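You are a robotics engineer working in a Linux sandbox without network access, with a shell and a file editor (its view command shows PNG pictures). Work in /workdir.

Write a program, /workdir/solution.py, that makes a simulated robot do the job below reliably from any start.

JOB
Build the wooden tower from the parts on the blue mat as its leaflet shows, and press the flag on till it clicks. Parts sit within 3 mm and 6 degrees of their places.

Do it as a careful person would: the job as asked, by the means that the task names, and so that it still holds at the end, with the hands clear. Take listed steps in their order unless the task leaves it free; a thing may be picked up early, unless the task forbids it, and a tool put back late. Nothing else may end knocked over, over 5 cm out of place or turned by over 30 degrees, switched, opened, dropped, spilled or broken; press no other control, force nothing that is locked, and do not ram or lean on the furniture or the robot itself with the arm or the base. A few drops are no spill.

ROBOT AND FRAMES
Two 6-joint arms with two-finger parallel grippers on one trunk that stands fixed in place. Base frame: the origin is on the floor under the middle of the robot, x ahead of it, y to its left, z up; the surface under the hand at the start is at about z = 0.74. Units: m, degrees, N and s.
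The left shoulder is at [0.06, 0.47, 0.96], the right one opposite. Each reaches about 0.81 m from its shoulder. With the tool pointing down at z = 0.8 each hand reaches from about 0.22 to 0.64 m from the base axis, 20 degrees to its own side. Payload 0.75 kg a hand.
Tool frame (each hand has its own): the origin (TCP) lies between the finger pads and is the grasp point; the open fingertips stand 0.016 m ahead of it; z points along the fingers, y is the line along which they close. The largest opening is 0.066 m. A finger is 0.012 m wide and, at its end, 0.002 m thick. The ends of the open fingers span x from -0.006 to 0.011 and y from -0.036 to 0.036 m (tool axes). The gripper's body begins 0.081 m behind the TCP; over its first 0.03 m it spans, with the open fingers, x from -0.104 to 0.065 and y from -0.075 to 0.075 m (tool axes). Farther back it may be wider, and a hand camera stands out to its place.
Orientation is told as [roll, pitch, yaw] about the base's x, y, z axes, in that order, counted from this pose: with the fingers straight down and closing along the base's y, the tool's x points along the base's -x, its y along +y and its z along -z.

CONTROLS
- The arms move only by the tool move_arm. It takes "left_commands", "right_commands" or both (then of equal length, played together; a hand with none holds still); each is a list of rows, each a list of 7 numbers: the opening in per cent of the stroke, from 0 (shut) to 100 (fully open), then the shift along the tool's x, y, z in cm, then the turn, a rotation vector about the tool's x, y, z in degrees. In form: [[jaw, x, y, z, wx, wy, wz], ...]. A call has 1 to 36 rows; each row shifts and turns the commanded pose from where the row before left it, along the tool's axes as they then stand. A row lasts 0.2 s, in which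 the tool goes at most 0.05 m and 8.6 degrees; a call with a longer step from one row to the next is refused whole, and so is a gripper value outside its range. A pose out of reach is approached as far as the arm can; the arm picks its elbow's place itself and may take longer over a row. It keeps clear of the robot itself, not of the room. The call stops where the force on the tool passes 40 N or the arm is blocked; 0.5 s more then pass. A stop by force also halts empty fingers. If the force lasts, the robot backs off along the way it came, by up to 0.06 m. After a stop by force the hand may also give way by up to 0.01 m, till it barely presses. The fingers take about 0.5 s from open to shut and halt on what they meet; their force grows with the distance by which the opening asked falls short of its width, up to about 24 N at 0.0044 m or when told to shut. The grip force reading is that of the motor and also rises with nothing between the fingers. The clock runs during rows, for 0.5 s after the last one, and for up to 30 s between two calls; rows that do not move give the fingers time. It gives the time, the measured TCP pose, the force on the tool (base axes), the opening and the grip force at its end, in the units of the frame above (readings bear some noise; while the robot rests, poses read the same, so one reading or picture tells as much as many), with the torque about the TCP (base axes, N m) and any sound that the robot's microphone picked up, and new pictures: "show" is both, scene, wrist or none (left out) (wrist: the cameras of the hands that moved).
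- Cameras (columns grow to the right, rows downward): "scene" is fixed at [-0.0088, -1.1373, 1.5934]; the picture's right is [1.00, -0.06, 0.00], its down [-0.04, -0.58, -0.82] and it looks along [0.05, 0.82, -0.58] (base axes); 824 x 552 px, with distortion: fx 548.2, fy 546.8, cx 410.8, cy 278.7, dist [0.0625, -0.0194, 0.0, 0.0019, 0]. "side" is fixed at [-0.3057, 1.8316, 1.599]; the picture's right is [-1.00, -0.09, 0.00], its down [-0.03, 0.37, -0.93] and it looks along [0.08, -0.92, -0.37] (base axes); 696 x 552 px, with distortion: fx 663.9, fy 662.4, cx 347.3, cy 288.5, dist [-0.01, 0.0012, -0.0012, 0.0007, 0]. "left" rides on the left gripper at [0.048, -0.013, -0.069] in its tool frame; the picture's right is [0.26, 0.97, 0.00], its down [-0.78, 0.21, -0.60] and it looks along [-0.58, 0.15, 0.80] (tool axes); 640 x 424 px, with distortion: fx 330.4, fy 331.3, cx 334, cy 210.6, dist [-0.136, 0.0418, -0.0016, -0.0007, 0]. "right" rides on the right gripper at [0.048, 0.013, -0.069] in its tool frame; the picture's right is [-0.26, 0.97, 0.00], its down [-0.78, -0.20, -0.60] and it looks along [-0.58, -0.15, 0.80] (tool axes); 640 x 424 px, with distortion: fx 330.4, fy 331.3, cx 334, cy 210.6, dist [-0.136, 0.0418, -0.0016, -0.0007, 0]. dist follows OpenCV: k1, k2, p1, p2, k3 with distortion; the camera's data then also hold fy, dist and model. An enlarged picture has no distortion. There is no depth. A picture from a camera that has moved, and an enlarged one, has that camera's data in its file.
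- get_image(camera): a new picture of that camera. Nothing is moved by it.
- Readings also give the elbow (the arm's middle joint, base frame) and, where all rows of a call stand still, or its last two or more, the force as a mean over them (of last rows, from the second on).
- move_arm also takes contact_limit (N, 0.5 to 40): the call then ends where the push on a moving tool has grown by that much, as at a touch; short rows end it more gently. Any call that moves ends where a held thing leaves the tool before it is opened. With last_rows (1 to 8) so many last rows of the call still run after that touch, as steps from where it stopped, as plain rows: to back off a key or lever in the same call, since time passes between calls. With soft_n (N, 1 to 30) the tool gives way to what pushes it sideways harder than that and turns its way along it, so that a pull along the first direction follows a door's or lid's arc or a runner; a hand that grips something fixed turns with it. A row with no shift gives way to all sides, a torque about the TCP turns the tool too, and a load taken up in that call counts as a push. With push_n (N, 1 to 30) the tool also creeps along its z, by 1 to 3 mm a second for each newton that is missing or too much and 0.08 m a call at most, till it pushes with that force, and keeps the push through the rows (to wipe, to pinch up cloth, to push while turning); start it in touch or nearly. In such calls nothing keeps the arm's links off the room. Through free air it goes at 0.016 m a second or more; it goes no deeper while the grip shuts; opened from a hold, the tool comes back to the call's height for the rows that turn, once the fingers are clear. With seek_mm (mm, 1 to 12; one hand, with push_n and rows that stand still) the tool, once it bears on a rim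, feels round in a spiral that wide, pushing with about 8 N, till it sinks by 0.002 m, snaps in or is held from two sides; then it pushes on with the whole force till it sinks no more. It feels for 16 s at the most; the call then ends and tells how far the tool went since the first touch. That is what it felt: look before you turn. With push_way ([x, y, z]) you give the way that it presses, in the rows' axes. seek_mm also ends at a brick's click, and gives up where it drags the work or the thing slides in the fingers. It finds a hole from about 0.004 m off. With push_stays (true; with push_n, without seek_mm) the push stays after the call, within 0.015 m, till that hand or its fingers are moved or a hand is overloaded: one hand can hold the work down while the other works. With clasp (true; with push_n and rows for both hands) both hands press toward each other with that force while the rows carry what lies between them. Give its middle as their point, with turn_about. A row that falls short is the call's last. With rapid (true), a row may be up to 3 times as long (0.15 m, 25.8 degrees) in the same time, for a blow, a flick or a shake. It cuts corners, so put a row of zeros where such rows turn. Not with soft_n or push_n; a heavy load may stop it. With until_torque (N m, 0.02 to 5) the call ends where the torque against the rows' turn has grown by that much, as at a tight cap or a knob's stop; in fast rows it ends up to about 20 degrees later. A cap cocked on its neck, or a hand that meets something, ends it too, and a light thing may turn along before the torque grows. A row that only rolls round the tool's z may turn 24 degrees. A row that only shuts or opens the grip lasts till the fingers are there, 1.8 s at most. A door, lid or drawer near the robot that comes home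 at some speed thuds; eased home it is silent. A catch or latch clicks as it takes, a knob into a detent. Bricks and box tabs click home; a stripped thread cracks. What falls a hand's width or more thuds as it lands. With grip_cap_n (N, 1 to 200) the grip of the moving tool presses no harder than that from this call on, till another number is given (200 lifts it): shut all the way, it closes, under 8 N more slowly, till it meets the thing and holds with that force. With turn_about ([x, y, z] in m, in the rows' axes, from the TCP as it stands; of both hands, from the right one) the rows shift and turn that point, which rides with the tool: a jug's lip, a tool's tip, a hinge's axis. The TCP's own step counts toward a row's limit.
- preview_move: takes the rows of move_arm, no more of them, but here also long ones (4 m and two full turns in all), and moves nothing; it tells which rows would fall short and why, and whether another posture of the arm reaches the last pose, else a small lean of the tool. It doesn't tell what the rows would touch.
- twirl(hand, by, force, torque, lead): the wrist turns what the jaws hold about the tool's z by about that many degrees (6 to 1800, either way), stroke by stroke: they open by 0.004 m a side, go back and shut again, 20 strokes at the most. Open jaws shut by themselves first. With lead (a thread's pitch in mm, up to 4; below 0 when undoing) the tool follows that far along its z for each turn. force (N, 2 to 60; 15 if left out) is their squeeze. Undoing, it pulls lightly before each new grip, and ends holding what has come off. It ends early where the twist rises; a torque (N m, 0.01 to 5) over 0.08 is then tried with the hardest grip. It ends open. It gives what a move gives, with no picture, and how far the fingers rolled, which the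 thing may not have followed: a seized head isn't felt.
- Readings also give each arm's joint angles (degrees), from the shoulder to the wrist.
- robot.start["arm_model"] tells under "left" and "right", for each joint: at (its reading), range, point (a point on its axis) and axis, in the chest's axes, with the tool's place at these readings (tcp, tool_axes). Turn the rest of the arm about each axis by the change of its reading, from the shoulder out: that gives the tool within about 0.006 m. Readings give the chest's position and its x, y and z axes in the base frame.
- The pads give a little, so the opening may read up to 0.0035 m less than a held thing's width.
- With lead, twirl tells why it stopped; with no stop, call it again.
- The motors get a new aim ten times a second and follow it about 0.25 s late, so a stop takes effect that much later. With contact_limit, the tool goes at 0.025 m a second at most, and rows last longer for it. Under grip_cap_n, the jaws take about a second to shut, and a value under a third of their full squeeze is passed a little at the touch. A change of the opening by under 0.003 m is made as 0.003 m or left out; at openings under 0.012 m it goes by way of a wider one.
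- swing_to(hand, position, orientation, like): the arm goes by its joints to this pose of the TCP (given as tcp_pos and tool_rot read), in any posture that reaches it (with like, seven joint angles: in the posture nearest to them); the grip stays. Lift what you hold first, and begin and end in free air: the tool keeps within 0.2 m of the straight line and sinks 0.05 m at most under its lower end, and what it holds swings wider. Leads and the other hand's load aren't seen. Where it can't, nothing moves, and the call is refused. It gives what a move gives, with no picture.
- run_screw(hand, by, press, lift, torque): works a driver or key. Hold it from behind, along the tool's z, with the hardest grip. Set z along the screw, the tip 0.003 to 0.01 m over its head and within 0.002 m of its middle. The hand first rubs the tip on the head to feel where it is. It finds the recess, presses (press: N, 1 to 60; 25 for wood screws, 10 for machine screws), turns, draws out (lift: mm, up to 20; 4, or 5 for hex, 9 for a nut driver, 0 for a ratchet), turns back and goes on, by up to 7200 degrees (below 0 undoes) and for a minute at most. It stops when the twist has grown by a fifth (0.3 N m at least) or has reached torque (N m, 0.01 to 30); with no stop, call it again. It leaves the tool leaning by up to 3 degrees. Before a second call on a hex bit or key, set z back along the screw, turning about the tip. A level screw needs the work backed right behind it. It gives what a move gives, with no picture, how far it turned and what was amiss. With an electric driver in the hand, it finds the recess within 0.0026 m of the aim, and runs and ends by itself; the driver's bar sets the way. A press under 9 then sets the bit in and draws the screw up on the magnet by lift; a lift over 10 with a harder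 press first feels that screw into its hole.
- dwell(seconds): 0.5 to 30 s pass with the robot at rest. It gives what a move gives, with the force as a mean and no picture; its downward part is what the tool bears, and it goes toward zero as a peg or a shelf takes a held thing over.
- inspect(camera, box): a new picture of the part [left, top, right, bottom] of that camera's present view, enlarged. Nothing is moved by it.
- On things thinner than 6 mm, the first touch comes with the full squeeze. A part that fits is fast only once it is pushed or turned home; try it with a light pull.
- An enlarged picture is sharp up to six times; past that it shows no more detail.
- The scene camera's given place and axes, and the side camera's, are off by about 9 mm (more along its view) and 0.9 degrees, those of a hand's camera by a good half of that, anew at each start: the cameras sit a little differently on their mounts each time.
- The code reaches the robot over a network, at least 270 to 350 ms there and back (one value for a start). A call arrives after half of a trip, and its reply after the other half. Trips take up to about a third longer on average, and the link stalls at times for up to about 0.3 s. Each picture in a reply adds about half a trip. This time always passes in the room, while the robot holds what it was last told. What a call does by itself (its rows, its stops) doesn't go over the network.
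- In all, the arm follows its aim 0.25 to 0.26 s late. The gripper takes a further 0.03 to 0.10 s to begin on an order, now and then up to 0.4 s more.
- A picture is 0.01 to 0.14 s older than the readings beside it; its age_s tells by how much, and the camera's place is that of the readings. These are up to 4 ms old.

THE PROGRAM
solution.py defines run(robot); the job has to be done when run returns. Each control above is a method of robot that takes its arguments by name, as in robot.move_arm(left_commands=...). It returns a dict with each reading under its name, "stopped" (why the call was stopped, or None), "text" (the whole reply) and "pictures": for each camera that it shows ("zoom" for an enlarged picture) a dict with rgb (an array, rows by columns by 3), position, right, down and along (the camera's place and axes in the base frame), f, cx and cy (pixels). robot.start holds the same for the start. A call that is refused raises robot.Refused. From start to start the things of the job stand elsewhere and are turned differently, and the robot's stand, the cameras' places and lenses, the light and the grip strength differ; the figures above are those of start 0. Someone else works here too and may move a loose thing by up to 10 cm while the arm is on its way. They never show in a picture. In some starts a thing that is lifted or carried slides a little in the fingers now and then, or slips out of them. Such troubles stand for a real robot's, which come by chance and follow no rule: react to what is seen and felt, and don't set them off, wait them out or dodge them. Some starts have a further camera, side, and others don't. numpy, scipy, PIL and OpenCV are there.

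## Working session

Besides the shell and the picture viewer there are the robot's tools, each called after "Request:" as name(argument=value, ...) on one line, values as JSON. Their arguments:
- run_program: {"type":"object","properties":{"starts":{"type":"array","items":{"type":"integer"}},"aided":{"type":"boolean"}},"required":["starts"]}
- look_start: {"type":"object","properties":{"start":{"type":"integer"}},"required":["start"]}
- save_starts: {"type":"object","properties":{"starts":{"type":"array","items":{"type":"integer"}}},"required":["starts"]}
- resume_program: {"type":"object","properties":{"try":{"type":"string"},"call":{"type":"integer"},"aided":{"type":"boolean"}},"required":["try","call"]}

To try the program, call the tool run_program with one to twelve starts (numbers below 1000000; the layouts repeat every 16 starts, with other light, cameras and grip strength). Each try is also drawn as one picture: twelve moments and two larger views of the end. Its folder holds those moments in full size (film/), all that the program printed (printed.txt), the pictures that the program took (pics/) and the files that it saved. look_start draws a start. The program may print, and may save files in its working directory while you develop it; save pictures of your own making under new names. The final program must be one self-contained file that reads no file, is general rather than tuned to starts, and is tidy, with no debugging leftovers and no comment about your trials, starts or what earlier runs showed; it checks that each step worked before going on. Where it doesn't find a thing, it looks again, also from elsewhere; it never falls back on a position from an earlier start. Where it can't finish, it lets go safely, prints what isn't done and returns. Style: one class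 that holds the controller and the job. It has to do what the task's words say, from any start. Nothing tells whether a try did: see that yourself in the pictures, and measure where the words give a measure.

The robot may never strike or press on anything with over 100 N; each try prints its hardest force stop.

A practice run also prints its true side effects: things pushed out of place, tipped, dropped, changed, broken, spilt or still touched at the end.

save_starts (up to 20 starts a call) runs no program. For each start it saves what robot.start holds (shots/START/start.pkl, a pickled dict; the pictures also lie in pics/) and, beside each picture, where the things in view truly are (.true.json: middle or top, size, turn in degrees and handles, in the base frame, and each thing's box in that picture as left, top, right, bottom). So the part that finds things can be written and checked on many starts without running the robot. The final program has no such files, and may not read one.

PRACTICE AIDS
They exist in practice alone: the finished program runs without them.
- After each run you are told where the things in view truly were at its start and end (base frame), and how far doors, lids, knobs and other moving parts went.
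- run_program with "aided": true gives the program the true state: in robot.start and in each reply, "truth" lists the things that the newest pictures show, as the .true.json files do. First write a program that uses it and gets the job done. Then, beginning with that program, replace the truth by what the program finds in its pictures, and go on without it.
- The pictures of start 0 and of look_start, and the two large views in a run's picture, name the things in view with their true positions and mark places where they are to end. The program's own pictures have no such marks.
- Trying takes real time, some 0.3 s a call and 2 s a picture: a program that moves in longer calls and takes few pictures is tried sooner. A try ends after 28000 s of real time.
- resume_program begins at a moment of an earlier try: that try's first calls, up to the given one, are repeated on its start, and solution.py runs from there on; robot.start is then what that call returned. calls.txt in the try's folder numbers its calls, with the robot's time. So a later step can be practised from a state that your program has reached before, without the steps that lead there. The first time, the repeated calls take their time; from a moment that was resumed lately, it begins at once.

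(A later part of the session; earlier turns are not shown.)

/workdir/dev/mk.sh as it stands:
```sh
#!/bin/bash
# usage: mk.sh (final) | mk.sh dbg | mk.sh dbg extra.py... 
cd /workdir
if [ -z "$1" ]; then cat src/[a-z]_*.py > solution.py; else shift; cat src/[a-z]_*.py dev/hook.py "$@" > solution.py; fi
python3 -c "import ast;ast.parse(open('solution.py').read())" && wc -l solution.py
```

```bash
cd /workdir; ls; wc -l src/*.py keep/*.py solution.py
```

```text
dev
keep
pics
runs
shots
solution.py
src
start0
   132 src/a_base.py
   194 src/b_shapes.py
   273 src/c_vision.py
   174 src/d_plan.py
   270 src/e_ctrl.py
   121 src/f_look.py
   172 src/g_find.py
   133 src/h_plan.py
   393 src/i_job.py
  1804 keep/solution_v5.py
  1851 keep/solution_v6b.py
  1855 keep/solution_v7.py
  1862 keep/solution_v8.py
  1489 keep/v1.py
  1978 solution.py
 12701 total
```

```bash
cd /workdir; dev/mk.sh; cmp solution.py keep/solution_v8.py && echo same; ls runs | tail -12; cat dev/ev.sh; cat runs/032_start107/printed.txt | head -30; grep -n -i "stop" runs/032_start107/ev.txt | head
```

```text
1862 solution.py
same
031_start108
031_start109
031_start98
031_start99
032_start105
032_start106
032_start107
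032_start110
032_start111
032_start112
032_start113
032_start114
#!/bin/bash
# ev.sh DIR FROM TO
awk -v a=$2 -v b=$3 '$1>=a && $1<=b' /workdir/runs/$1/ev.txt | sed -E 's/\[ +/[/g; s/ +/ /g; s/\. /.0 /g; s/\.\]/.0]/g; s/ [0-9]+s / /' | cut -c1-140
Setback: stopped in row 10 (left hand): the force on the tool passed its limit at 40 N (the readings are from after the stop); the commanded pose is now the measured one
Setback: the large leg is not where it was
Setback: the large leg has slipped out
TEST DROP middle shaft aside 5 high 9 call 606
Setback: dropped
TEST DROP dome aside 1 high 11 call 753
Setback: dropped
Setback: the flag is not where it was
Setback: the flag is not where it was
Setback: the flag is not where it was
The tower is built and the flag has clicked home.
real 3661 s, 991 calls
83:137 324s   !! [] stopped in row 10 (left hand): the force on the tool passed its limit at 40 N (the readings are from after the stop); the commanded pose is now the measured one
84:137 324s   !! stop stopped in row 10 (left hand): the force on the tool passed its limit at 40 N (the readings are from after the stop); the commanded pose is now the measured one []
87:138 325s   RAISE RuntimeError('stopped in row 10 (left hand): the force on the tool passed its limit at 40 N (the readings are from after the stop); the commanded pose is now the measured one')
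178:210 518s   !! [] stopped in row 15 (left hand): the held thing left the tool; the commanded pose is now the measured one
179:210 518s   !! stop stopped in row 15 (left hand): the held thing left the tool; the commanded pose is now the measured one []
217:238 599s pick right large leg at [460.  -3.] tilt 42 ->stop
266:280 710s pick left large leg at [425. 167.] tilt 11 ->stop
286:298 754s pick left large leg at [501. 138.] tilt 21 ->stop
685:623 1577s pick right middle shaft at [ 383. -101.] tilt 16 ->stop
899:817 2140s pick left flag at [390. 154.] tilt 6 ->stop
```

```bash
cd /workdir; cat src/i_job.py
```

```text
    # ------------------------------------------------------------ handling a part

    def pick(self, plan):
        """Closes the fingers on a part."""
        arm, part, grasp, planned = plan.arm, plan.part, plan.grasp, plan.part.pose
        arm.jaw, stand_off = plan.opening, grasp @ pose(-STAND_OFF * Z)
        part.failures += 1
        self.anchor(arm)
        self.travel(arm, part.pose @ stand_off)
        for _ in range(3):
            before = part.pose = settled(part.pose)
            tilt = 0.012 if before[2, 2] > 0.999 else 0.04
            self.check(arm, part, [3, 3, 2, tilt, tilt, 0.05])
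            if (abs(offset(planned, part.pose)) > [12, 12, 12, 0.2, 0.2, 0.2]).any():
                raise RuntimeError(f"the {part.name} has moved")
            if (abs(offset(before, part.pose, apply(grasp, PAD[None])[0])) < [3, 3, 3, 0.06, 0.06, 0.06]).all():
                break
            self.stroke(arm, part.pose @ stand_off)
        self.stroke(arm, part.pose @ grasp @ pose(-12 * Z))
        self.settle(arm, part.pose @ grasp, PAD, [1.3, 1.3, 1.3])
        arm.in_hand = inv(self.tool(arm)) @ part.pose @ grasp @ inv(plan.square_on)
        self.grip(arm, 0)
        if not plan.width - 4 < arm.opening < plan.opening - 5:
            self.grip(arm, plan.opening)
            self.stroke(arm, part.pose @ stand_off)
            raise RuntimeError(f"the fingers have missed the {part.name}")
        arm.held, arm.taken_from, part.pose = part, part.pose, part.pose if part is self.base else None
        part.failures -= 1

    def let_go(self, arm, spare=11):
        arm.held = None
        self.grip(arm, arm.opening + spare)
        self.stroke(arm, self.tool(arm) @ pose(-STAND_OFF * Z))

    def release(self, arm):
        """Lets go, and looks at how the part has come to rest."""
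        part = arm.held
        part.pose = self.tool(arm) @ arm.in_hand
        self.let_go(arm)
        self.check(arm, part, [2, 2, 2, 0.03, 0.03, 0.03])

    def set_down(self, arm, goal):
        """Puts the held part on the table."""
        self.travel(arm, pose(25 * Z) @ goal @ inv(arm.in_hand))
        self.check_held(arm)
        self.stroke(arm, pose(10 * Z) @ goal @ inv(arm.in_hand))
        self.stroke(arm, pose(-2 * Z) @ goal @ inv(arm.in_hand), 4)
        if (self.tool(arm) @ arm.in_hand - goal)[2, 3] > 6:
            raise RuntimeError(f"the {arm.held.name} does not come down on the table")
        self.release(arm)

    def slide_base(self):
        """Pinches the base's rim and slides it to the site. Where no pinch gets it there, it stays."""
        plan = self.plan([self.base], [self.site], GRASPS["base"])
        if plan is None:
            self.site = self.base.pose
            return
        self.pick(plan)
        height = (self.tool(plan.arm) @ plan.arm.in_hand)[2, 3] - TABLE + 1
        self.stroke(plan.arm, pose(height * Z) @ self.site @ inv(plan.arm.in_hand), 6)
        self.release(plan.arm)

    def find_hole(self, arm):
        """Shows the dome's underside to the other hand's camera, to learn how its square hole is turned."""
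        def best(mover, tools, merit):
            slack = joint_room(self.joints(mover, tools))
            costs = np.where(slack > 2 * DEG, -10 * (merit + slack.clip(None, 15 * DEG)), np.inf)
            return tools[varied(costs, arm.held.failures).argmin()]

        other = next(other for other in self.arms.values() if other is not arm)
        side, shape, twists = np.sign(SHOULDER[other.hand][1]), arm.held.shape, np.arange(0, 360, 15)
        spot = np.array([self.base.pose[0, 3] + 110, 0, TABLE + 370])
        swing, roll, twist = grid(np.arange(-30, 31, 15), np.arange(60, 101, 10), twists).T * DEG
        tools = pose(spot) @ spin(Z, swing) @ spin(X, side * roll) @ spin(Z, twist) @ inv(arm.in_hand)
        self.travel(arm, best(arm, tools, 0.3 * roll.clip(None, 90 * DEG) - 0.1 * abs(swing)))
        dome, ahead = self.tool(arm) @ arm.in_hand, apply(other.mount, 200 * SIGHT_LINE[None])[0]
        swing, pitch, twist = grid(np.arange(-45, 46, 15), np.arange(40, 101, 10), twists).T * DEG
        turns = spin(Z, swing) @ spin(X, -side * pitch) @ spin(Z, twist) @ POINTING_DOWN
        tools, other.jaw = pose(dome[:3, 3]) @ turns @ pose(-ahead), FULL_OPENING
        from_below = unit(dome[:3, 3] - (tools @ other.mount)[:, :3, 3]) @ dome[:3, 2]
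        self.travel(other, best(other, tools, from_below), alone=False)
        view = self.zoom(other, apply(dome, shape.corners), 22)
        fingers = [(digit, inv(dome) @ at) for digit, at in fingers_at(self.tool(arm), arm.opening)]
        hole = search(view, shape, dome, [6, 6, 6, 0.02, 0.02, 0.02], attached=fingers)
        for _ in range(2):
            cover = [(digit, pose(hole.pose[:3, 3] - dome[:3, 3]) @ dome @ at) for digit, at in fingers]
            fits = [fit(view, shape, at, [4, 4, 4, 0.1, 0.1, 0.1], (4, 3, 2, 1.4, 1, 1), cover=cover)
                    for at in hole.pose @ spin(Z, np.arange(-45, 45, 15) * DEG)]
            hole = max(fits, key=lambda f: f.score)
        self.park(other)
        if hole.score < 0.5:
            raise RuntimeError("the dome's hole does not show")
        arm.in_hand = arm.in_hand @ spin(Z, heading(inv(dome) @ hole.pose))

    def way_in(self, step, seat, height):
        """The shift from a seat to where its part passes this height over the rim."""
        return pose((step.depth + height) * Z + 0.9 * (height - 4) * self.outward(step.name, self.base.pose @ seat))

    def vantage(self, arm, hover, support):
        """A pose near the hover from which the camera sees past the held part onto its support."""
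        ways = spin(Z, np.arange(0, 360, 45) * DEG)[:, :3, 0]
        shifts = np.r_[[0 * Z], 25 * ways, 50 * ways, 90 * ways]
        tools, heights, merits = pose(shifts) @ hover, height_map(self.bodies(), TABLE, 7), []
        for tool, shift in zip(tools, shifts):
            way = pose(np.outer((0.35, 0.7, 1), shift)) @ hover
            clear = (joint_room(self.joints(arm, tool)) > 2 * DEG
                     and intrusion(heights, apply(way, self.carried(arm))).max() < 0)
            cover = fingers_at(tool, arm.opening) + [(arm.held.shape, tool @ arm.in_hand)]
            seen = len(edge_points(moved(arm.lens, tool), support, cover).points) if clear or not shift.any() else 0
            merits.append(np.log(seen + 0.1) - np.linalg.norm(shift) / 80)
        return tools[np.argmax(merits)]

    def sight(self, arm, step, seat):
        """Looks at the held part and its support in one picture. Returns the pose that the part is to have."""
        seats = [(part.shape, part.seat) for part in self.built()]
        below = [(part.shape, part.seat) for part in [self.base] + self.built() if part.name == step.below]
        support = [(shape, self.base.pose @ at) for shape, at in below]
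        hover = self.way_in(step, seat, 20) @ self.base.pose @ seat @ inv(arm.in_hand)
        self.travel(arm, self.vantage(arm, hover, support))
        held = (arm.held.shape, self.tool(arm) @ arm.in_hand)
        view = self.zoom(arm, np.concatenate([apply(at, shape.corners) for shape, at in support + [held]]), 10)
        if not self.check_held(arm, view):
            raise RuntimeError(f"the {arm.held.name} is not as it was in the fingers")
        cover = [(arm.held.shape, self.tool(arm) @ arm.in_hand)] + [(part.shape, part.pose) for part in self.loose()]
        tower = search(view, self.base.shape, self.base.pose, [3, 3, 2, 0.004, 0.004, 0.015], cover, seats)
        (shape, first), guess = below[0], tower.pose @ below[0][1]
        cover += [(s, tower.pose @ at) for s, at in [(self.base.shape, self.base.seat)] + seats if s is not shape]
        others = [(s, inv(first) @ at) for s, at in below[1:]]
        found = search(view, shape, guess, [1.2, 1.2, 0.5, 0.005, 0.005, 0.02], cover, others)
        if min(tower.score, found.score) < 0.5:
            self.lose(self.base, None)
            raise RuntimeError("the tower is not where it was")
        self.base.pose = level(tower.pose)
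        goal = self.base.pose @ seat
        goal[:3, 3] = (found.pose @ inv(first) @ seat)[:3, 3]
        return goal

    def insert(self, arm, step, goal):
        """Lowers the held part into its seat, circling where it meets the rim. Tells whether it went in."""
        def tool(place):
            return goal @ pose(place) @ inv(arm.in_hand)

        def place():
            return (inv(goal) @ self.tool(arm) @ arm.in_hand)[:3, 3]

        def goes_in(slack):
            if place()[2] < depth - 1.8:
                self.stroke(arm, tool(-3 * Z), 3)
            return place()[2] < min(slack, depth / 2) or self.clicked

        depth, turns, middle = step.depth, np.arange(16) * np.pi / 4, np.zeros(3)
        for height, pace in ((20, 15), (11, 10)):
            self.stroke(arm, self.way_in(step, arm.seat, height) @ tool(0 * Z), pace)
        for radius, push, slack in ((1.2, 2.5, 1.5), (1.7, 1.5, 1.9), (2.2, 2.5, 2.3), (2.8, 1, 2.7), (1.7, 3.5, 3.1)):
            if self.settle(arm, tool((depth + 4) * Z), arm.in_hand[:3, 3], [0.7, 0.7, 2.5]) > 4:
                break
            self.stroke(arm, tool(middle + (depth - 3.5) * Z), 3.8)
            if goes_in(slack):
                return True
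            levels = place()[2] - np.linspace(0.5, push, len(turns))
            helix = np.r_[np.c_[radius * np.cos(turns), radius * np.sin(turns), levels], [(levels[-1] - 1) * Z]]
            self.follow(arm, self.reachable(arm, tool(middle + helix)))
            if goes_in(slack):
                return True
            middle = np.clip(middle - 0.6 * place() * [1, 1, 0], -2, 2)
        return False

    def true_up(self, arm, step, goal):
        """Draws a part that has gone in toward the base's axis, so that the play of the joints does not add up."""
        at = goal.copy()
        at[:2, 3] -= self.base.pose[:2, :2] @ self.lean[step.below].clip(-1.5, 1.5)
        at[2, 3] = (self.tool(arm) @ arm.in_hand)[2, 3]
        self.settle(arm, at @ inv(arm.in_hand), arm.in_hand[:3, 3], [0.5, 0.5, 1.5])

    def leave_seated(self, arm):
        """Lets go of a part in its seat. The tower is checked if that seems amiss, or if a step is complete."""
        part, at = arm.held, self.tool(arm) @ arm.in_hand
        part.seat = arm.seat
        self.let_go(arm)
        found = self.close_look(arm, part, at, [2, 2, 2, 0.03, 0.03, 0.03])
        complete = all(other.seat is not None for other in self.parts if other.name == part.name)
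        self.audit_due = complete or found.score < 0.55 or not sits(offset(self.base.pose @ part.seat, found.pose), 5)

    def seat(self, arm, step, seats):
        """Puts the held part into the handiest of the seats."""
        part = arm.held
        for _ in range(3):
            choice = self.handiest(arm, self.base.pose @ seats)
            if choice is None:
                raise RuntimeError(f"the {part.name} cannot be seated as it is held")
            arm.seat = seats[choice]
            goal = self.sight(arm, step, arm.seat)
            if self.handiest(arm, goal[None]) is None:
                continue
            home = self.insert(arm, step, goal) and self.check_held(arm)
            if self.clicked or home and sits(offset(goal, self.tool(arm) @ arm.in_hand), step.depth):
                if len(step.seats) == 1 and part.name != "flag":
                    self.true_up(arm, step, goal)
                return self.leave_seated(arm)
            lowest = pose((goal - self.tool(arm) @ arm.in_hand)[2, 3] * Z) @ self.tool(arm)
            for height in (4, 20):
                self.stroke(arm, self.way_in(step, arm.seat, height) @ lowest, 5)
        raise RuntimeError(f"the {part.name} does not go in")

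    def put_aside(self, arm):
        """Frees the hand after a setback."""
        part = arm.held
        if self.clicked:
            return self.leave_seated(arm)
        if part is self.base:
            return self.release(arm)
        part.failures += 1
        self.grip(arm, 0)
        for at in (np.eye(4), arm.taken_from, POINTING_DOWN @ arm.in_hand):
            stops = self.stops(part, [grounded(part.shape, at)])
            choice = self.handiest(arm, stops)
            if choice is not None:
                return self.set_down(arm, stops[choice])
        raise LookupError(f"there is no room for the {part.name}")

    def press(self, arm):
        """Presses the fingertips straight down, harder and harder, till something clicks or gives way."""
        start, sideways = self.tool(arm), np.zeros(3)
        for force in range(4, 64, 4):
            miss = offset(self.tool(arm), start, PAD)
            if self.clicked or miss[2] > 8 or self.reading[arm.hand + "_wrist_force"][2] > HARDEST_PRESS:
                break
            slope, sideways = jacobian(arm.hand, arm.q), sideways + 0.6 * miss[:3] * [1, 1, 0]
            push = sideways - force * Z
            strain = slope.T @ np.r_[push, np.cross(start[:3, :3] @ PAD, push)] / STIFFNESS
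            q = self.joints(arm, pose(-miss[2] * Z) @ start)
            self.send(arm, [self.aims(arm, q, np.tanh(strain / (0.2 * DEG))) + strain] * 3)
        self.follow(arm, [arm.q])

    def pinch_and_press(self, arm, at, pinch, askew):
        """Pinches the flag's pole square to its cloth, with the fingertips on its foot, turns it true and presses."""
        first = at @ spin(Z, askew) @ pinch
        try:
            self.stroke(arm, first @ pose(-12 * Z))
            if self.settle(arm, first, PAD, [1, 1, 1.3]) > 4:
                raise RuntimeError("the fingers do not get to the flag")
            self.grip(arm, 0)
            if askew:
                self.settle(arm, at @ pinch, PAD, [1, 1, 1.3])
            self.press(arm)
        finally:
            self.let_go(arm, 30 - arm.opening)

    def press_flag(self):
        """Presses the flag home, and looks whether it still points the right way."""
        flag, self.audit_due = self.parts[-1], True
        at = self.base.pose @ flag.seat
        costs = varied(self.effort(self.room(flag, 2), at @ PRESSES.tools, PRESSES.openings), self.setbacks)
        if np.isinf(costs.min()):
            raise LookupError("the flag cannot be reached")
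        hand, k = np.unravel_index(costs.argmin(), costs.shape)
        arm, pinch = self.arms[HANDS[hand]], PRESSES.tools[k]
        arm.jaw = 30
        self.anchor(arm)
        self.travel(arm, at @ pinch @ pose(-STAND_OFF * Z))
        for _ in range(2):
            found = self.close_look(arm, flag, at, [3, 3, 2, 0.015, 0.015, 0.05])
            if found.score < 0.55:
                raise RuntimeError("the flag is not where it was")
            at[:3, 3], askew = found.pose[:3, 3], heading(inv(at) @ found.pose)
            if self.clicked and abs(askew) < 3.5 * DEG:
                return
            self.pinch_and_press(arm, at, pinch, askew if abs(askew) > 2 * DEG else 0)
            if not self.clicked:
                raise RuntimeError("the flag does not click")

    # ------------------------------------------------------------ the job

    def prepare(self):
        """Calibrates the arms, and finds the base, the parts and the mat."""
        for arm in self.arms.values():
            self.anchor(arm)
            arm.parked = False
        self.calibrate()
        self.survey(WIDE_STATIONS, 450, -0.25, LAID_OUT)
        self.survey(CLOSE_STATIONS, 380, 0.3, LAID_OUT)
        self.find_missing()
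        self.map_mat()

    def move_away(self, part, reserved=False):
        """Carries a part that is in the way to a free place."""
        plan = self.plan_carry([part], self.stops(part, onward_rests(part.name, part.pose), reserved))
        self.pick(plan)
        self.set_down(plan.arm, plan.goal)

    def build_on(self, step, parts):
        """Carries one of the parts to a free seat of the step, or to a stop on the way."""
        taken = [part.seat[:3, 3] for part in self.built()]
        turns = SHAPES[step.name].alike if len(step.seats) > 1 else QUARTER_TURNS
        free = [seat for seat in step.seats if not any(np.allclose(seat[:3, 3], at) for at in taken)]
        seats = np.concatenate([seat @ turns for seat in free])
        plan = self.plan_carry(parts, self.base.pose @ seats, HOLE_YAWS if step.name == "dome" else ())
        self.pick(plan)
        if not plan.last:
            return self.set_down(plan.arm, plan.goal)
        if step.name == "dome":
            self.find_hole(plan.arm)
        self.seat(plan.arm, step, seats)

    def carry_on(self):
        """Makes the next carry: clears the tower, brings the base within reach, or follows the leaflet."""
        step = next(step for step in LEAFLET if step.name in self.unbuilt())
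        if self.site is None:
            self.site = self.choose_site()
        off_site = len(self.built()) < 8 and (abs(offset(self.base.pose, self.site)) > [15] * 3 + [0.15] * 3).any()
        topmost, due = self.perched()[:1], [part for part in self.loose() if part.name == step.name]
        if topmost and (off_site or topmost[0].name != step.name):
            self.move_away(topmost[0])
        elif off_site:
            swept, in_the_way = self.corridor(self.site)
            if in_the_way:
                self.move_away(in_the_way[0], swept)
            else:
                self.slide_base()
        elif due:
            self.build_on(step, topmost or due)
        else:
            self.find_missing(thorough=True)
            if not any(part.name == step.name for part in self.loose()):
                raise LookupError(f"a {step.name} is nowhere to be seen")

    def advance(self):
        """Does the one thing that is due next. Tells whether there was any."""
        holder = next((arm for arm in self.arms.values() if arm.held), None)
        if holder:
            self.put_aside(holder)
        elif self.mat is None:
            self.prepare()
        elif self.base_lost:
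            self.find_base()
        elif self.search_due:
            self.find_missing()
        elif self.audit_due and self.built():
            self.audit()
        elif self.clicked:
            return False
        elif self.unbuilt():
            self.carry_on()
        else:
            self.press_flag()
        return True

    def build(self):
        for _ in range(MOST_ACTIONS):
            try:
                if not self.advance():
                    return
            except (RuntimeError, self.robot.Refused) as setback:
                print("Setback:", setback)
                self.setbacks, self.audit_due = self.setbacks + 1, True
                if self.setbacks > MOST_SETBACKS:
                    raise

    def clear_hands(self):
        """Sets down what is still held, and parks both arms."""
        def attempt(action, arm):
            try:
                action(arm)
            except Exception as trouble:
                print(f"While clearing the {arm.hand} hand:", trouble)

        for arm in self.arms.values():
            for action in (self.put_aside, self.put_aside, self.let_go):
                if arm.held:
                    attempt(action, arm)
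            if not arm.parked:
                attempt(self.park, arm)

    def work(self):
        """Does the job. Where it cannot be finished, lets go safely and tells what is left."""
        try:
            self.build()
        except Exception as trouble:
            print("Stopped:", trouble)
        self.clear_hands()
        if self.unbuilt():
            print("Not in the tower:", ", ".join(self.unbuilt()))
        elif not self.clicked:
            print("The tower is built, but the flag has not clicked home.")
        elif self.audit_due:
            print("The flag has clicked home, but the last check of the tower is not done.")
        else:
            print("The tower is built and the flag has clicked home.")


def run(robot):
    TowerBuilder(robot).work()
```

```bash
cd /workdir; cat src/g_find.py
```

```text
    # ------------------------------------------------------------ finding the parts

    @staticmethod
    def keep_yaw(part, before, after):
        """The dome's yaw does not show from above, so a new sighting leaves it as it was."""
        return after @ spin(Z, heading(inv(after) @ before)) if part.name == "dome" else after

    def close_look(self, arm, part, at, spread):
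        """Fits a part near a pose, in an enlarged picture of that place."""
        view = self.zoom(arm, apply(at, part.shape.corners), 15)
        found = search(view, part.shape, at, spread, self.bodies(part))
        found.pose = self.keep_yaw(part, at, found.pose)
        return found

    def check(self, arm, part, spread):
        """Makes sure that a loose part, or the base, is still there, and sees exactly where."""
        found = self.close_look(arm, part, part.pose, spread)
        if found.score < 0.55:
            self.lose(part, part.pose)
            raise RuntimeError(f"the {part.name} is not where it was")
        part.pose = found.pose

    def check_held(self, arm, view=None):
        """Measures how the held part sits between the fingers, in which it may have slid. Tells whether that worked."""
        shape, tool = arm.held.shape, self.tool(arm)
        view = moved(view or self.zoom(arm, apply(tool @ arm.in_hand, shape.corners), 12), inv(tool))
        found = refit(view, shape, arm.in_hand, [0.8, 1, 0.8, 0.025, 0.012, 0.025], [4, 1, 4, 0.03, 0.15, 0.03],
                      [(body, inv(tool) @ at) for body, at in self.tower(arm.held)], 0.77)
        if found.score > 0.5:
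            arm.in_hand = self.keep_yaw(arm.held, arm.in_hand, found.pose)
        return found.score > 0.5

    def review(self, arm, view):
        """Takes for missing whatever part should show in the view but is no longer there."""
        for part in self.loose():
            found = fit(view, part.shape, part.pose, [2, 2, 2, 0.02, 0.02, 0.05], cover=self.bodies(part))
            if found.seen > 0.7 and found.score < 0.55:
                found = self.close_look(arm, part, part.pose, [3, 3, 2, 0.02, 0.02, 0.05])
                part.pose = found.pose if found.score > 0.55 else None

    def identify(self, arm, target, reach, disorder):
        """Looks round the target for the missing parts, and keeps those that bear a closer look."""
        view = self.enlarge(arm, [174, 0, 494, 212])
        self.review(arm, view)
        view.cover += self.bodies()
        self.blue |= on_table(view, view.rgb[..., 2] > 1.22 * view.rgb[..., 0])
        platforms = [(shape, at) for shape, at in self.tower() if shape.radius > 70]
        levels = cv2.dilate(height_map(platforms, TABLE, 0), np.ones((21, 21))).clip(target[2])
        names, guesses, spread = {part.name for part in self.missing()}, [], np.array(disorder.spread)
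        for name, rests in [(name, rests) for name in sorted(names) for rests in disorder.rests(name)]:
            shape, count = SHAPES[name], 6 + 12 // len(names)
            for at in candidates(view, shape, rests, target, reach, lambda spots: levels[cells(spots)], count):
                found = fit(view, shape, at, 1.5 * spread, (2.5, 2, 1.4, 1))
                if (found.score > 0.48 and found.seen > 0.55 and found.pose[0, 3] > NEAR_EDGE
                        and wooden(view, shape, found.pose)):
                    guesses.append(Record(name=name, shape=shape, centre=centre_of(shape, found.pose), **vars(found)))
        guesses.sort(key=lambda guess: -guess.score - guess.shape.radius / 300)
        while guesses := [guess for guess in guesses if any(part.name == guess.name for part in self.missing())
                          and not any(overlap(guess, part) for part in self.loose())]:
            view = self.zoom(arm, apply(guesses[0].pose, guesses[0].shape.corners), 15)
            near = np.array([np.linalg.norm(guess.centre - guesses[0].centre) < 20 for guess in guesses])
            fits = [(guess.name, search(view, guess.shape, guess.pose, spread, self.bodies()))
                    for guess in itertools.compress(guesses, near)]
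            name, found = max(fits, key=lambda entry: entry[1].score * (entry[1].seen > 0.55))
            if found.score > disorder.least and found.seen > 0.55:
                next(part for part in self.missing() if part.name == name).pose = found.pose
            guesses = list(itertools.compress(guesses, ~near))

    def survey(self, stations, distance, yaw, disorder):
        """Each hand looks over its side of the table from these stations, as long as parts are missing."""
        for arm, side in zip(self.arms.values(), (1, -1)):
            for x, y in stations:
                target = np.array([x, side * y, TABLE])
                if (self.missing() or stations is WIDE_STATIONS) and self.face(arm, target, distance, side * yaw, 0.1):
                    self.identify(arm, target, 0.65 * distance, disorder)

    def nearest_arm(self, point):
        return min(self.arms.values(), key=lambda arm: np.linalg.norm(point - SHOULDER[arm.hand]))

    def look_round(self, target, reach, disorder):
        """Looks for the missing parts within reach of a target and no lower, from up to three sides."""
        arm = self.nearest_arm(target)
        for yaw, tilt in ((0, 0.1), (-1, 0.3), (1, 0.3)):
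            if self.missing() and self.face(arm, target, 380, yaw, tilt):
                self.identify(arm, target, reach, disorder)

    def find_missing(self, thorough=False):
        """Looks for the missing parts near the place where one was lost, on top of the tower, and all over."""
        self.search_due, top = False, max(apply(at, shape.corners)[:, 2].max() for shape, at in self.tower())
        for disorder, yaws in ((FALLEN, (0.3, -0.7)), (LEANING, (-0.3,)))[:1 + thorough]:
            if self.lost_at is not None:
                self.look_round(self.lost_at, 150, disorder)
                self.look_round(np.r_[self.base.pose[:2, 3], top], 45, disorder)
            for yaw in yaws:
                self.survey(CLOSE_STATIONS, 380, yaw, disorder)

    def find_base(self):
        """Finds the base again, with all that stands on it, after it has been moved."""
        before, shape = self.base.pose, self.base.shape
        arm, middle = self.nearest_arm(before[:3, 3]), before[:3, 3]
        for yaw in (0, -0.8, 0.8):
            if self.face(arm, middle, 450, yaw, 0.15):
                view = self.view(arm, self.snapshot(arm))
                guesses = [before] + candidates(view, shape, RESTS["base"][:1], middle, 150, lambda spots: TABLE, 8)
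                fits = [fit(view, shape, at, [5, 5, 2, 0.01, 0.01, 0.1], (3, 2, 1.5, 1, 1),
                            cover=[(part.shape, at @ part.seat) for part in self.built()]) for at in guesses]
                found = max(fits, key=lambda f: f.score * (f.seen > 0.25))
                if found.score > 0.5:
                    self.base.pose, self.base_lost = level(turned_like(found.pose, before)), False
                    return
        raise RuntimeError("the base is nowhere to be seen")

    # ------------------------------------------------------------ checking the tower

    def examine(self, arm, parts):
        """Fits each of these parts of the tower in one picture, in the tower's own axes."""
        seats, back = [(part.shape, part.seat) for part in self.built()], inv(self.base.pose)
        corners = np.concatenate([apply(self.base.pose @ part.seat, part.shape.corners) for part in parts])
        view = self.zoom(arm, corners, 10)
        view.cover += [(part.shape, part.pose) for part in self.loose()]
        tower = search(view, self.base.shape, self.base.pose, [3, 3, 2, 0.004, 0.004, 0.015], attached=seats)
        view = moved(view, inv(tower.pose))
        return [refit(view, part.shape, part.seat, [0.6, 0.6, 0.6, 0.015, 0.015, 0.02], [3, 3, 3, 0.1, 0.1, 0.1],
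                      [(shape, back @ at) for shape, at in self.tower(part)], 0.7) for part in parts]

    def find_faults(self, parts, looks):
        """Looks at parts of the tower from the side, and from more sides while any seems amiss.

        Returns those that are, each with its pose, or with None if it is gone. The sound fits are added to the looks.
        """
        middle = np.mean([centre_of(part.shape, self.base.pose @ part.seat) for part in parts], 0)
        votes, poses = np.zeros(len(parts)), [None] * len(parts)
        for yaw, tilt in ((-0.9, 0.45), (-0.2, 0.3), (-1.4, 0.3)):
            for arm, side in zip(self.arms.values(), (1, -1)):
                fits = self.examine(arm, parts) if self.face(arm, middle, 310, side * yaw, tilt) else []
                looks.append([])
                for k, (part, found) in enumerate(zip(parts, fits)):
                    miss = offset(part.seat, found.pose, part.shape.centre)
                    good = found.score > 0.5 and sits(miss, 5) and np.linalg.norm(miss[:3]) < 1.7
                    votes[k] += (found.seen > 0.25) * found.seen * (1 if good else -1)
                    if good and found.seen > 0.3:
                        looks[-1].append((part, found))
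                    elif found.score > 0.6 and found.seen > 0.4:
                        poses[k] = self.base.pose @ found.pose
            if votes.min() >= 0:
                break
        return [(part, at) for part, at, vote in zip(parts, poses, votes) if vote < -0.6]

    def audit(self):
        """Checks the whole tower. What does not sit in its seat, and all above it, counts as loose again.

        The small deck ties the upper pictures to the lower ones.
        Too little of the dome shows under the flag, so the flag stands for both.
        """
        showing = [part for part in self.built() if part.name != "dome" or self.parts[-1].seat is None]
        lower = [part for part in [self.base] + showing if part.seat[2, 3] < 125]
        upper, looks = [part for part in showing if part.seat[2, 3] > 115], []
        faults = self.find_faults(lower, looks) + (self.find_faults(upper, looks) if len(upper) > 1 else [])
        if any(part is self.base for part, _ in faults):
            self.lose(self.base, None)
            raise RuntimeError("the tower is not where it was")
        self.audit_due, self.lean = False, leans(looks)
        lowest = min((part.seat[2, 3] for part, _ in faults), default=np.inf)
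        for part in self.built():
            if part.seat[2, 3] > lowest:
                part.pose, part.seat = self.base.pose @ part.seat, None
        for part, at in faults:
            print(f"Not in its seat: {part.name}")
            part.pose, part.seat = at, None
            if at is None:
                self.lose(part, self.base.pose)
```

```bash
cd /workdir; dev/ev.sh 032_start107 100 175; sed -n 128,142p runs/032_start107/calls.txt | cut -c1-200
```

```text
101 mv miss [0.6 0.1 1.3 -0.1 0.0 -0.1] F [1.6, -0.9, 3.9] w 11.2
102 #47 check_held refit arch sc 0.82 seen 0.75 [0.3 0.5 0.2 1.0 -0.1 -0.3]
103 mv miss [-1.5 1.7 -4.2 0.3 1.0 -0.0 ] F [-10.9, 9.0, 4.0] w 11.2
104 mv miss [1.9 0.2 2.4 0.0 -0.0 0.2] F [1.0, 0.3, 5.0] w 11.2
104 release left
106 mv miss [-0.4 -0.1 -1.2 0.1 0.1 0.0 ] F [15.2, -9.7, -3.3] w 22.1
107 #48 check search arch sc 0.83 seen 1.00 [0.9 -0.5 0.4 0.4 0.5 0.0 ]
107 CHECKPOINT 3 built 0 missing []
107 move_away small leg 
107 pick right small leg at [394.0 -53.0] tilt 16
107 anchor right
108 -> 
109 mv miss [0.2 -0.4 -0.7 0.0 0.1 0.1] F [6.5, -1.3, 2.4] w 22.1
110 mv miss [-1.3 0.9 1.5 0.1 -0.2 0.3] F [-3.0, -7.8, 1.9] w 26.0
111 #49 check search small leg sc 0.81 seen 1.00 [0.4 3.1 0.7 -0.2 0.2 -0.1]
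112 mv miss [-0.8 -0.0 0.6 0.1 0.1 0.1] F [-6.5, -9.0, 1.6] w 26.0
113 #50 check search small leg sc 0.81 seen 1.00 [0.0 0.1 0.6 -0.2 0.2 0.0 ]
114 mv miss [0.6 -1.0 1.1 0.1 0.2 -0.2] F [-5.5, -8.0, 2.4] w 26.0
115 mv miss [0.2 -0.7 0.8 -0.0 0.3 -0.1] F [-6.3, -8.8, 3.3] w 26.0
116 set_down right [328.2 -253.8 740.0 ] y20.0
118 mv miss [-0.4 0.5 0.4 -0.1 -0.2 0.2] F [1.0, -0.1, 3.1] w 14.6
119 #51 check_held refit small leg sc 0.78 seen 0.96 [0.5 0.2 0.5 1.1 -0.1 0.1]
120 mv miss [-1.1 -0.3 0.4 -0.1 -0.1 -0.0 ] F [-6.4, -4.6, 1.8] w 14.6
121 mv miss [0.8 0.6 2.5 -0.0 -0.1 -0.1] F [-4.6, -2.8, 9.2] w 14.6
121 release right
123 mv miss [-1.1 0.3 -0.6 -0.2 0.2 0.2] F [-0.7, -0.1, -5.2] w 25.5
124 #52 check search small leg sc 0.80 seen 1.00 [-0.2 -0.2 -0.4 0.2 0.3 0.1]
124 CHECKPOINT 4 built 0 missing []
124 move_away flag 
124 pick left flag at [411.0 50.0] tilt 1
124 anchor left
125 -> 
126 mv miss [-0.6 -0.0 -0.7 -0.1 0.2 -0.1] F [0.7, 0.9, -4.2] w 25.5
127 mv miss [0.1 -1.4 1.7 -0.2 -0.2 0.0 ] F [2.3, -1.0, 3.7] w 22.1
128 #53 check search flag sc 0.79 seen 1.00 [-0.5 -3.9 6.5 -0.4 -0.9 0.1]
129 mv miss [-0.0 -0.0 -0.2 0.0 0.2 0.0 ] F [12.7, -14.1, -4.6] w 22.1
130 #54 check search flag sc 0.79 seen 1.00 [-0.7 0.8 -1.4 0.2 0.3 -0.1]
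131 mv miss [0.5 -0.4 1.2 -0.0 -0.0 -0.0 ] F [0.8, -0.8, 3.2] w 22.1
132 mv miss [0.4 -0.2 0.3 -0.0 -0.1 -0.0 ] F [1.0, -1.2, 3.7] w 22.1
133 set_down left [377.5 154.4 747.4] y2.7
134 mv miss [0.0 -1.9 1.5 -0.1 -0.1 -0.3] F [0.4, -1.4, 4.5] w 12.9
135 #55 check_held refit flag sc 0.78 seen 0.87 [-0.2 0.7 -4.0 -2.8 -6.7 -0.1]
136 mv miss [2.5 -3.6 18.1 -0.9 -1.1 0.4] F [-13.6, 12.9, 24.6] w 12.9
137 !! [] stopped in row 10 (left hand): the force on the tool passed its limit at 40 N (the readings are from after the stop); the commande
137 !! stop stopped in row 10 (left hand): the force on the tool passed its limit at 40 N (the readings are from after the stop); the comman
137 anchor left
138 -> 
138 RAISE RuntimeError('stopped in row 10 (left hand): the force on the tool passed its limit at 40 N (the readings are from after the stop)
138 CHECKPOINT 5 built 0 missing []
138 put_aside left
139 set_down left [340.4 30.9 747.0 ] y143.2
140 mv miss [-1.0 2.6 -2.3 0.4 0.3 -0.3] F [-2.1, 4.6, 2.4] w 12.9
141 #56 check_held refit flag sc 0.78 seen 0.84 [0.7 -0.1 -4.4 -3.3 -17.3 -0.2]
142 mv miss [0.5 0.8 -0.3 -0.1 0.0 -0.1] F [6.4, -8.0, -5.6] w 12.9
143 mv miss [1.0 -1.1 4.5 -0.6 -0.3 0.0 ] F [-5.0, 8.9, 9.7] w 12.9
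143 release left
145 mv miss [-0.2 -0.2 -1.0 -0.1 -0.1 0.1] F [6.4, -8.4, -6.6] w 24.1
146 #57 check search flag sc 0.80 seen 0.96 [-0.7 -0.6 -4.4 1.5 0.5 -0.1]
146 CHECKPOINT 6 built 0 missing []
146 move_away flag 
146 pick left flag at [342.0 34.0] tilt 1
146 anchor left
147 -> 
149 mv miss [1.8 1.2 0.3 -0.1 -0.2 0.3] F [1.6, -1.5, 3.0] w 24.1
150 #58 check search flag sc 0.81 seen 1.00 [0.3 -0.7 0.7 -0.8 1.3 -0.2]
151 mv miss [-0.4 0.1 0.3 0.0 -0.1 0.0 ] F [-5.7, 7.9, 1.4] w 24.1
152 mv miss [1.2 -1.3 2.5 -0.3 -0.4 0.1] F [-3.8, 4.0, 2.6] w 24.1
153 mv miss [0.2 0.3 0.2 0.2 -0.1 -0.1] F [-2.8, 3.3, 2.9] w 24.1
154 set_down left [396.2 158.1 747.0 ] y-56.4
156 mv miss [-0.9 -1.2 0.2 0.1 0.1 -0.4] F [2.9, -3.5, -4.7] w 13.2
157 #59 check_held refit flag sc 0.79 seen 0.98 [0.1 0.4 -0.5 -0.7 0.0 -0.2]
158 mv miss [-1.0 -0.9 1.2 0.1 0.3 -0.2] F [1.8, -1.7, 3.4] w 13.2
159 mv miss [-1.1 -0.9 1.6 -0.2 0.2 0.1] F [-1.4, 1.4, 7.6] w 13.2
159 release left
161 mv miss [-0.7 -0.6 -1.5 0.0 0.2 0.2] F [-0.7, -0.2, -5.6] w 24.1
162 #60 check search flag sc 0.80 seen 1.00 [-1.2 -0.0 -0.8 -3.1 -5.1 0.4]
162 CHECKPOINT 7 built 0 missing []
162 slide_base
162 pick right base at [476.0 -104.0] tilt 10
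162 anchor right
163 -> 
164 mv miss [0.7 -0.3 -0.5 0.0 0.1 0.2] F [8.3, -0.3, 3.8] w 24.1
165 mv miss [-1.4 0.6 0.7 -0.3 -0.1 0.1] F [-10.3, -8.0, 2.7] w 19.6
166 #61 check search base sc 0.83 seen 0.78 [-0.2 -0.0 0.4 0.1 -0.1 -0.1]
167 mv miss [-0.1 2.0 1.1 0.2 -0.2 0.0 ] F [-5.5, -4.1, 2.6] w 19.6
168 mv miss [0.0 -0.0 2.1 0.1 -0.2 0.1] F [-7.5, -5.8, 3.5] w 19.6
169 mv miss [-0.1 0.0 -0.2 -0.1 0.2 -0.1] F [-10.0, -8.8, 2.4] w 19.6
172 mv miss [3.7 -1.9 -0.6 -0.2 -0.1 -0.6] F [6.4, 8.3, -5.1] w 9.2
172 release right
174 mv miss [0.6 -1.3 -1.0 -0.2 0.1 -0.1] F [4.6, 9.0, -4.1] w 20.2
175 #62 check search base sc 0.84 seen 0.78 [0.6 -2.6 -0.5 0.5 0.0 -0.8]
175 CHECKPOINT 8 built 0 missing []
175 pick left large leg at [464.0 139.0] tilt 18
175 anchor left
128 306.7 s inspect
129 308.6 s move_arm
130 308.9 s inspect
131 311.2 s move_arm
132 313.1 s move_arm
133 314.6 s move_arm
134 318.4 s move_arm
135 318.7 s inspect
136 320.9 s move_arm
137 323.7 s move_arm
138 324.8 s swing_to
139 326.1 s move_arm
140 334.1 s move_arm
141 334.5 s inspect
142 337.1 s move_arm
```

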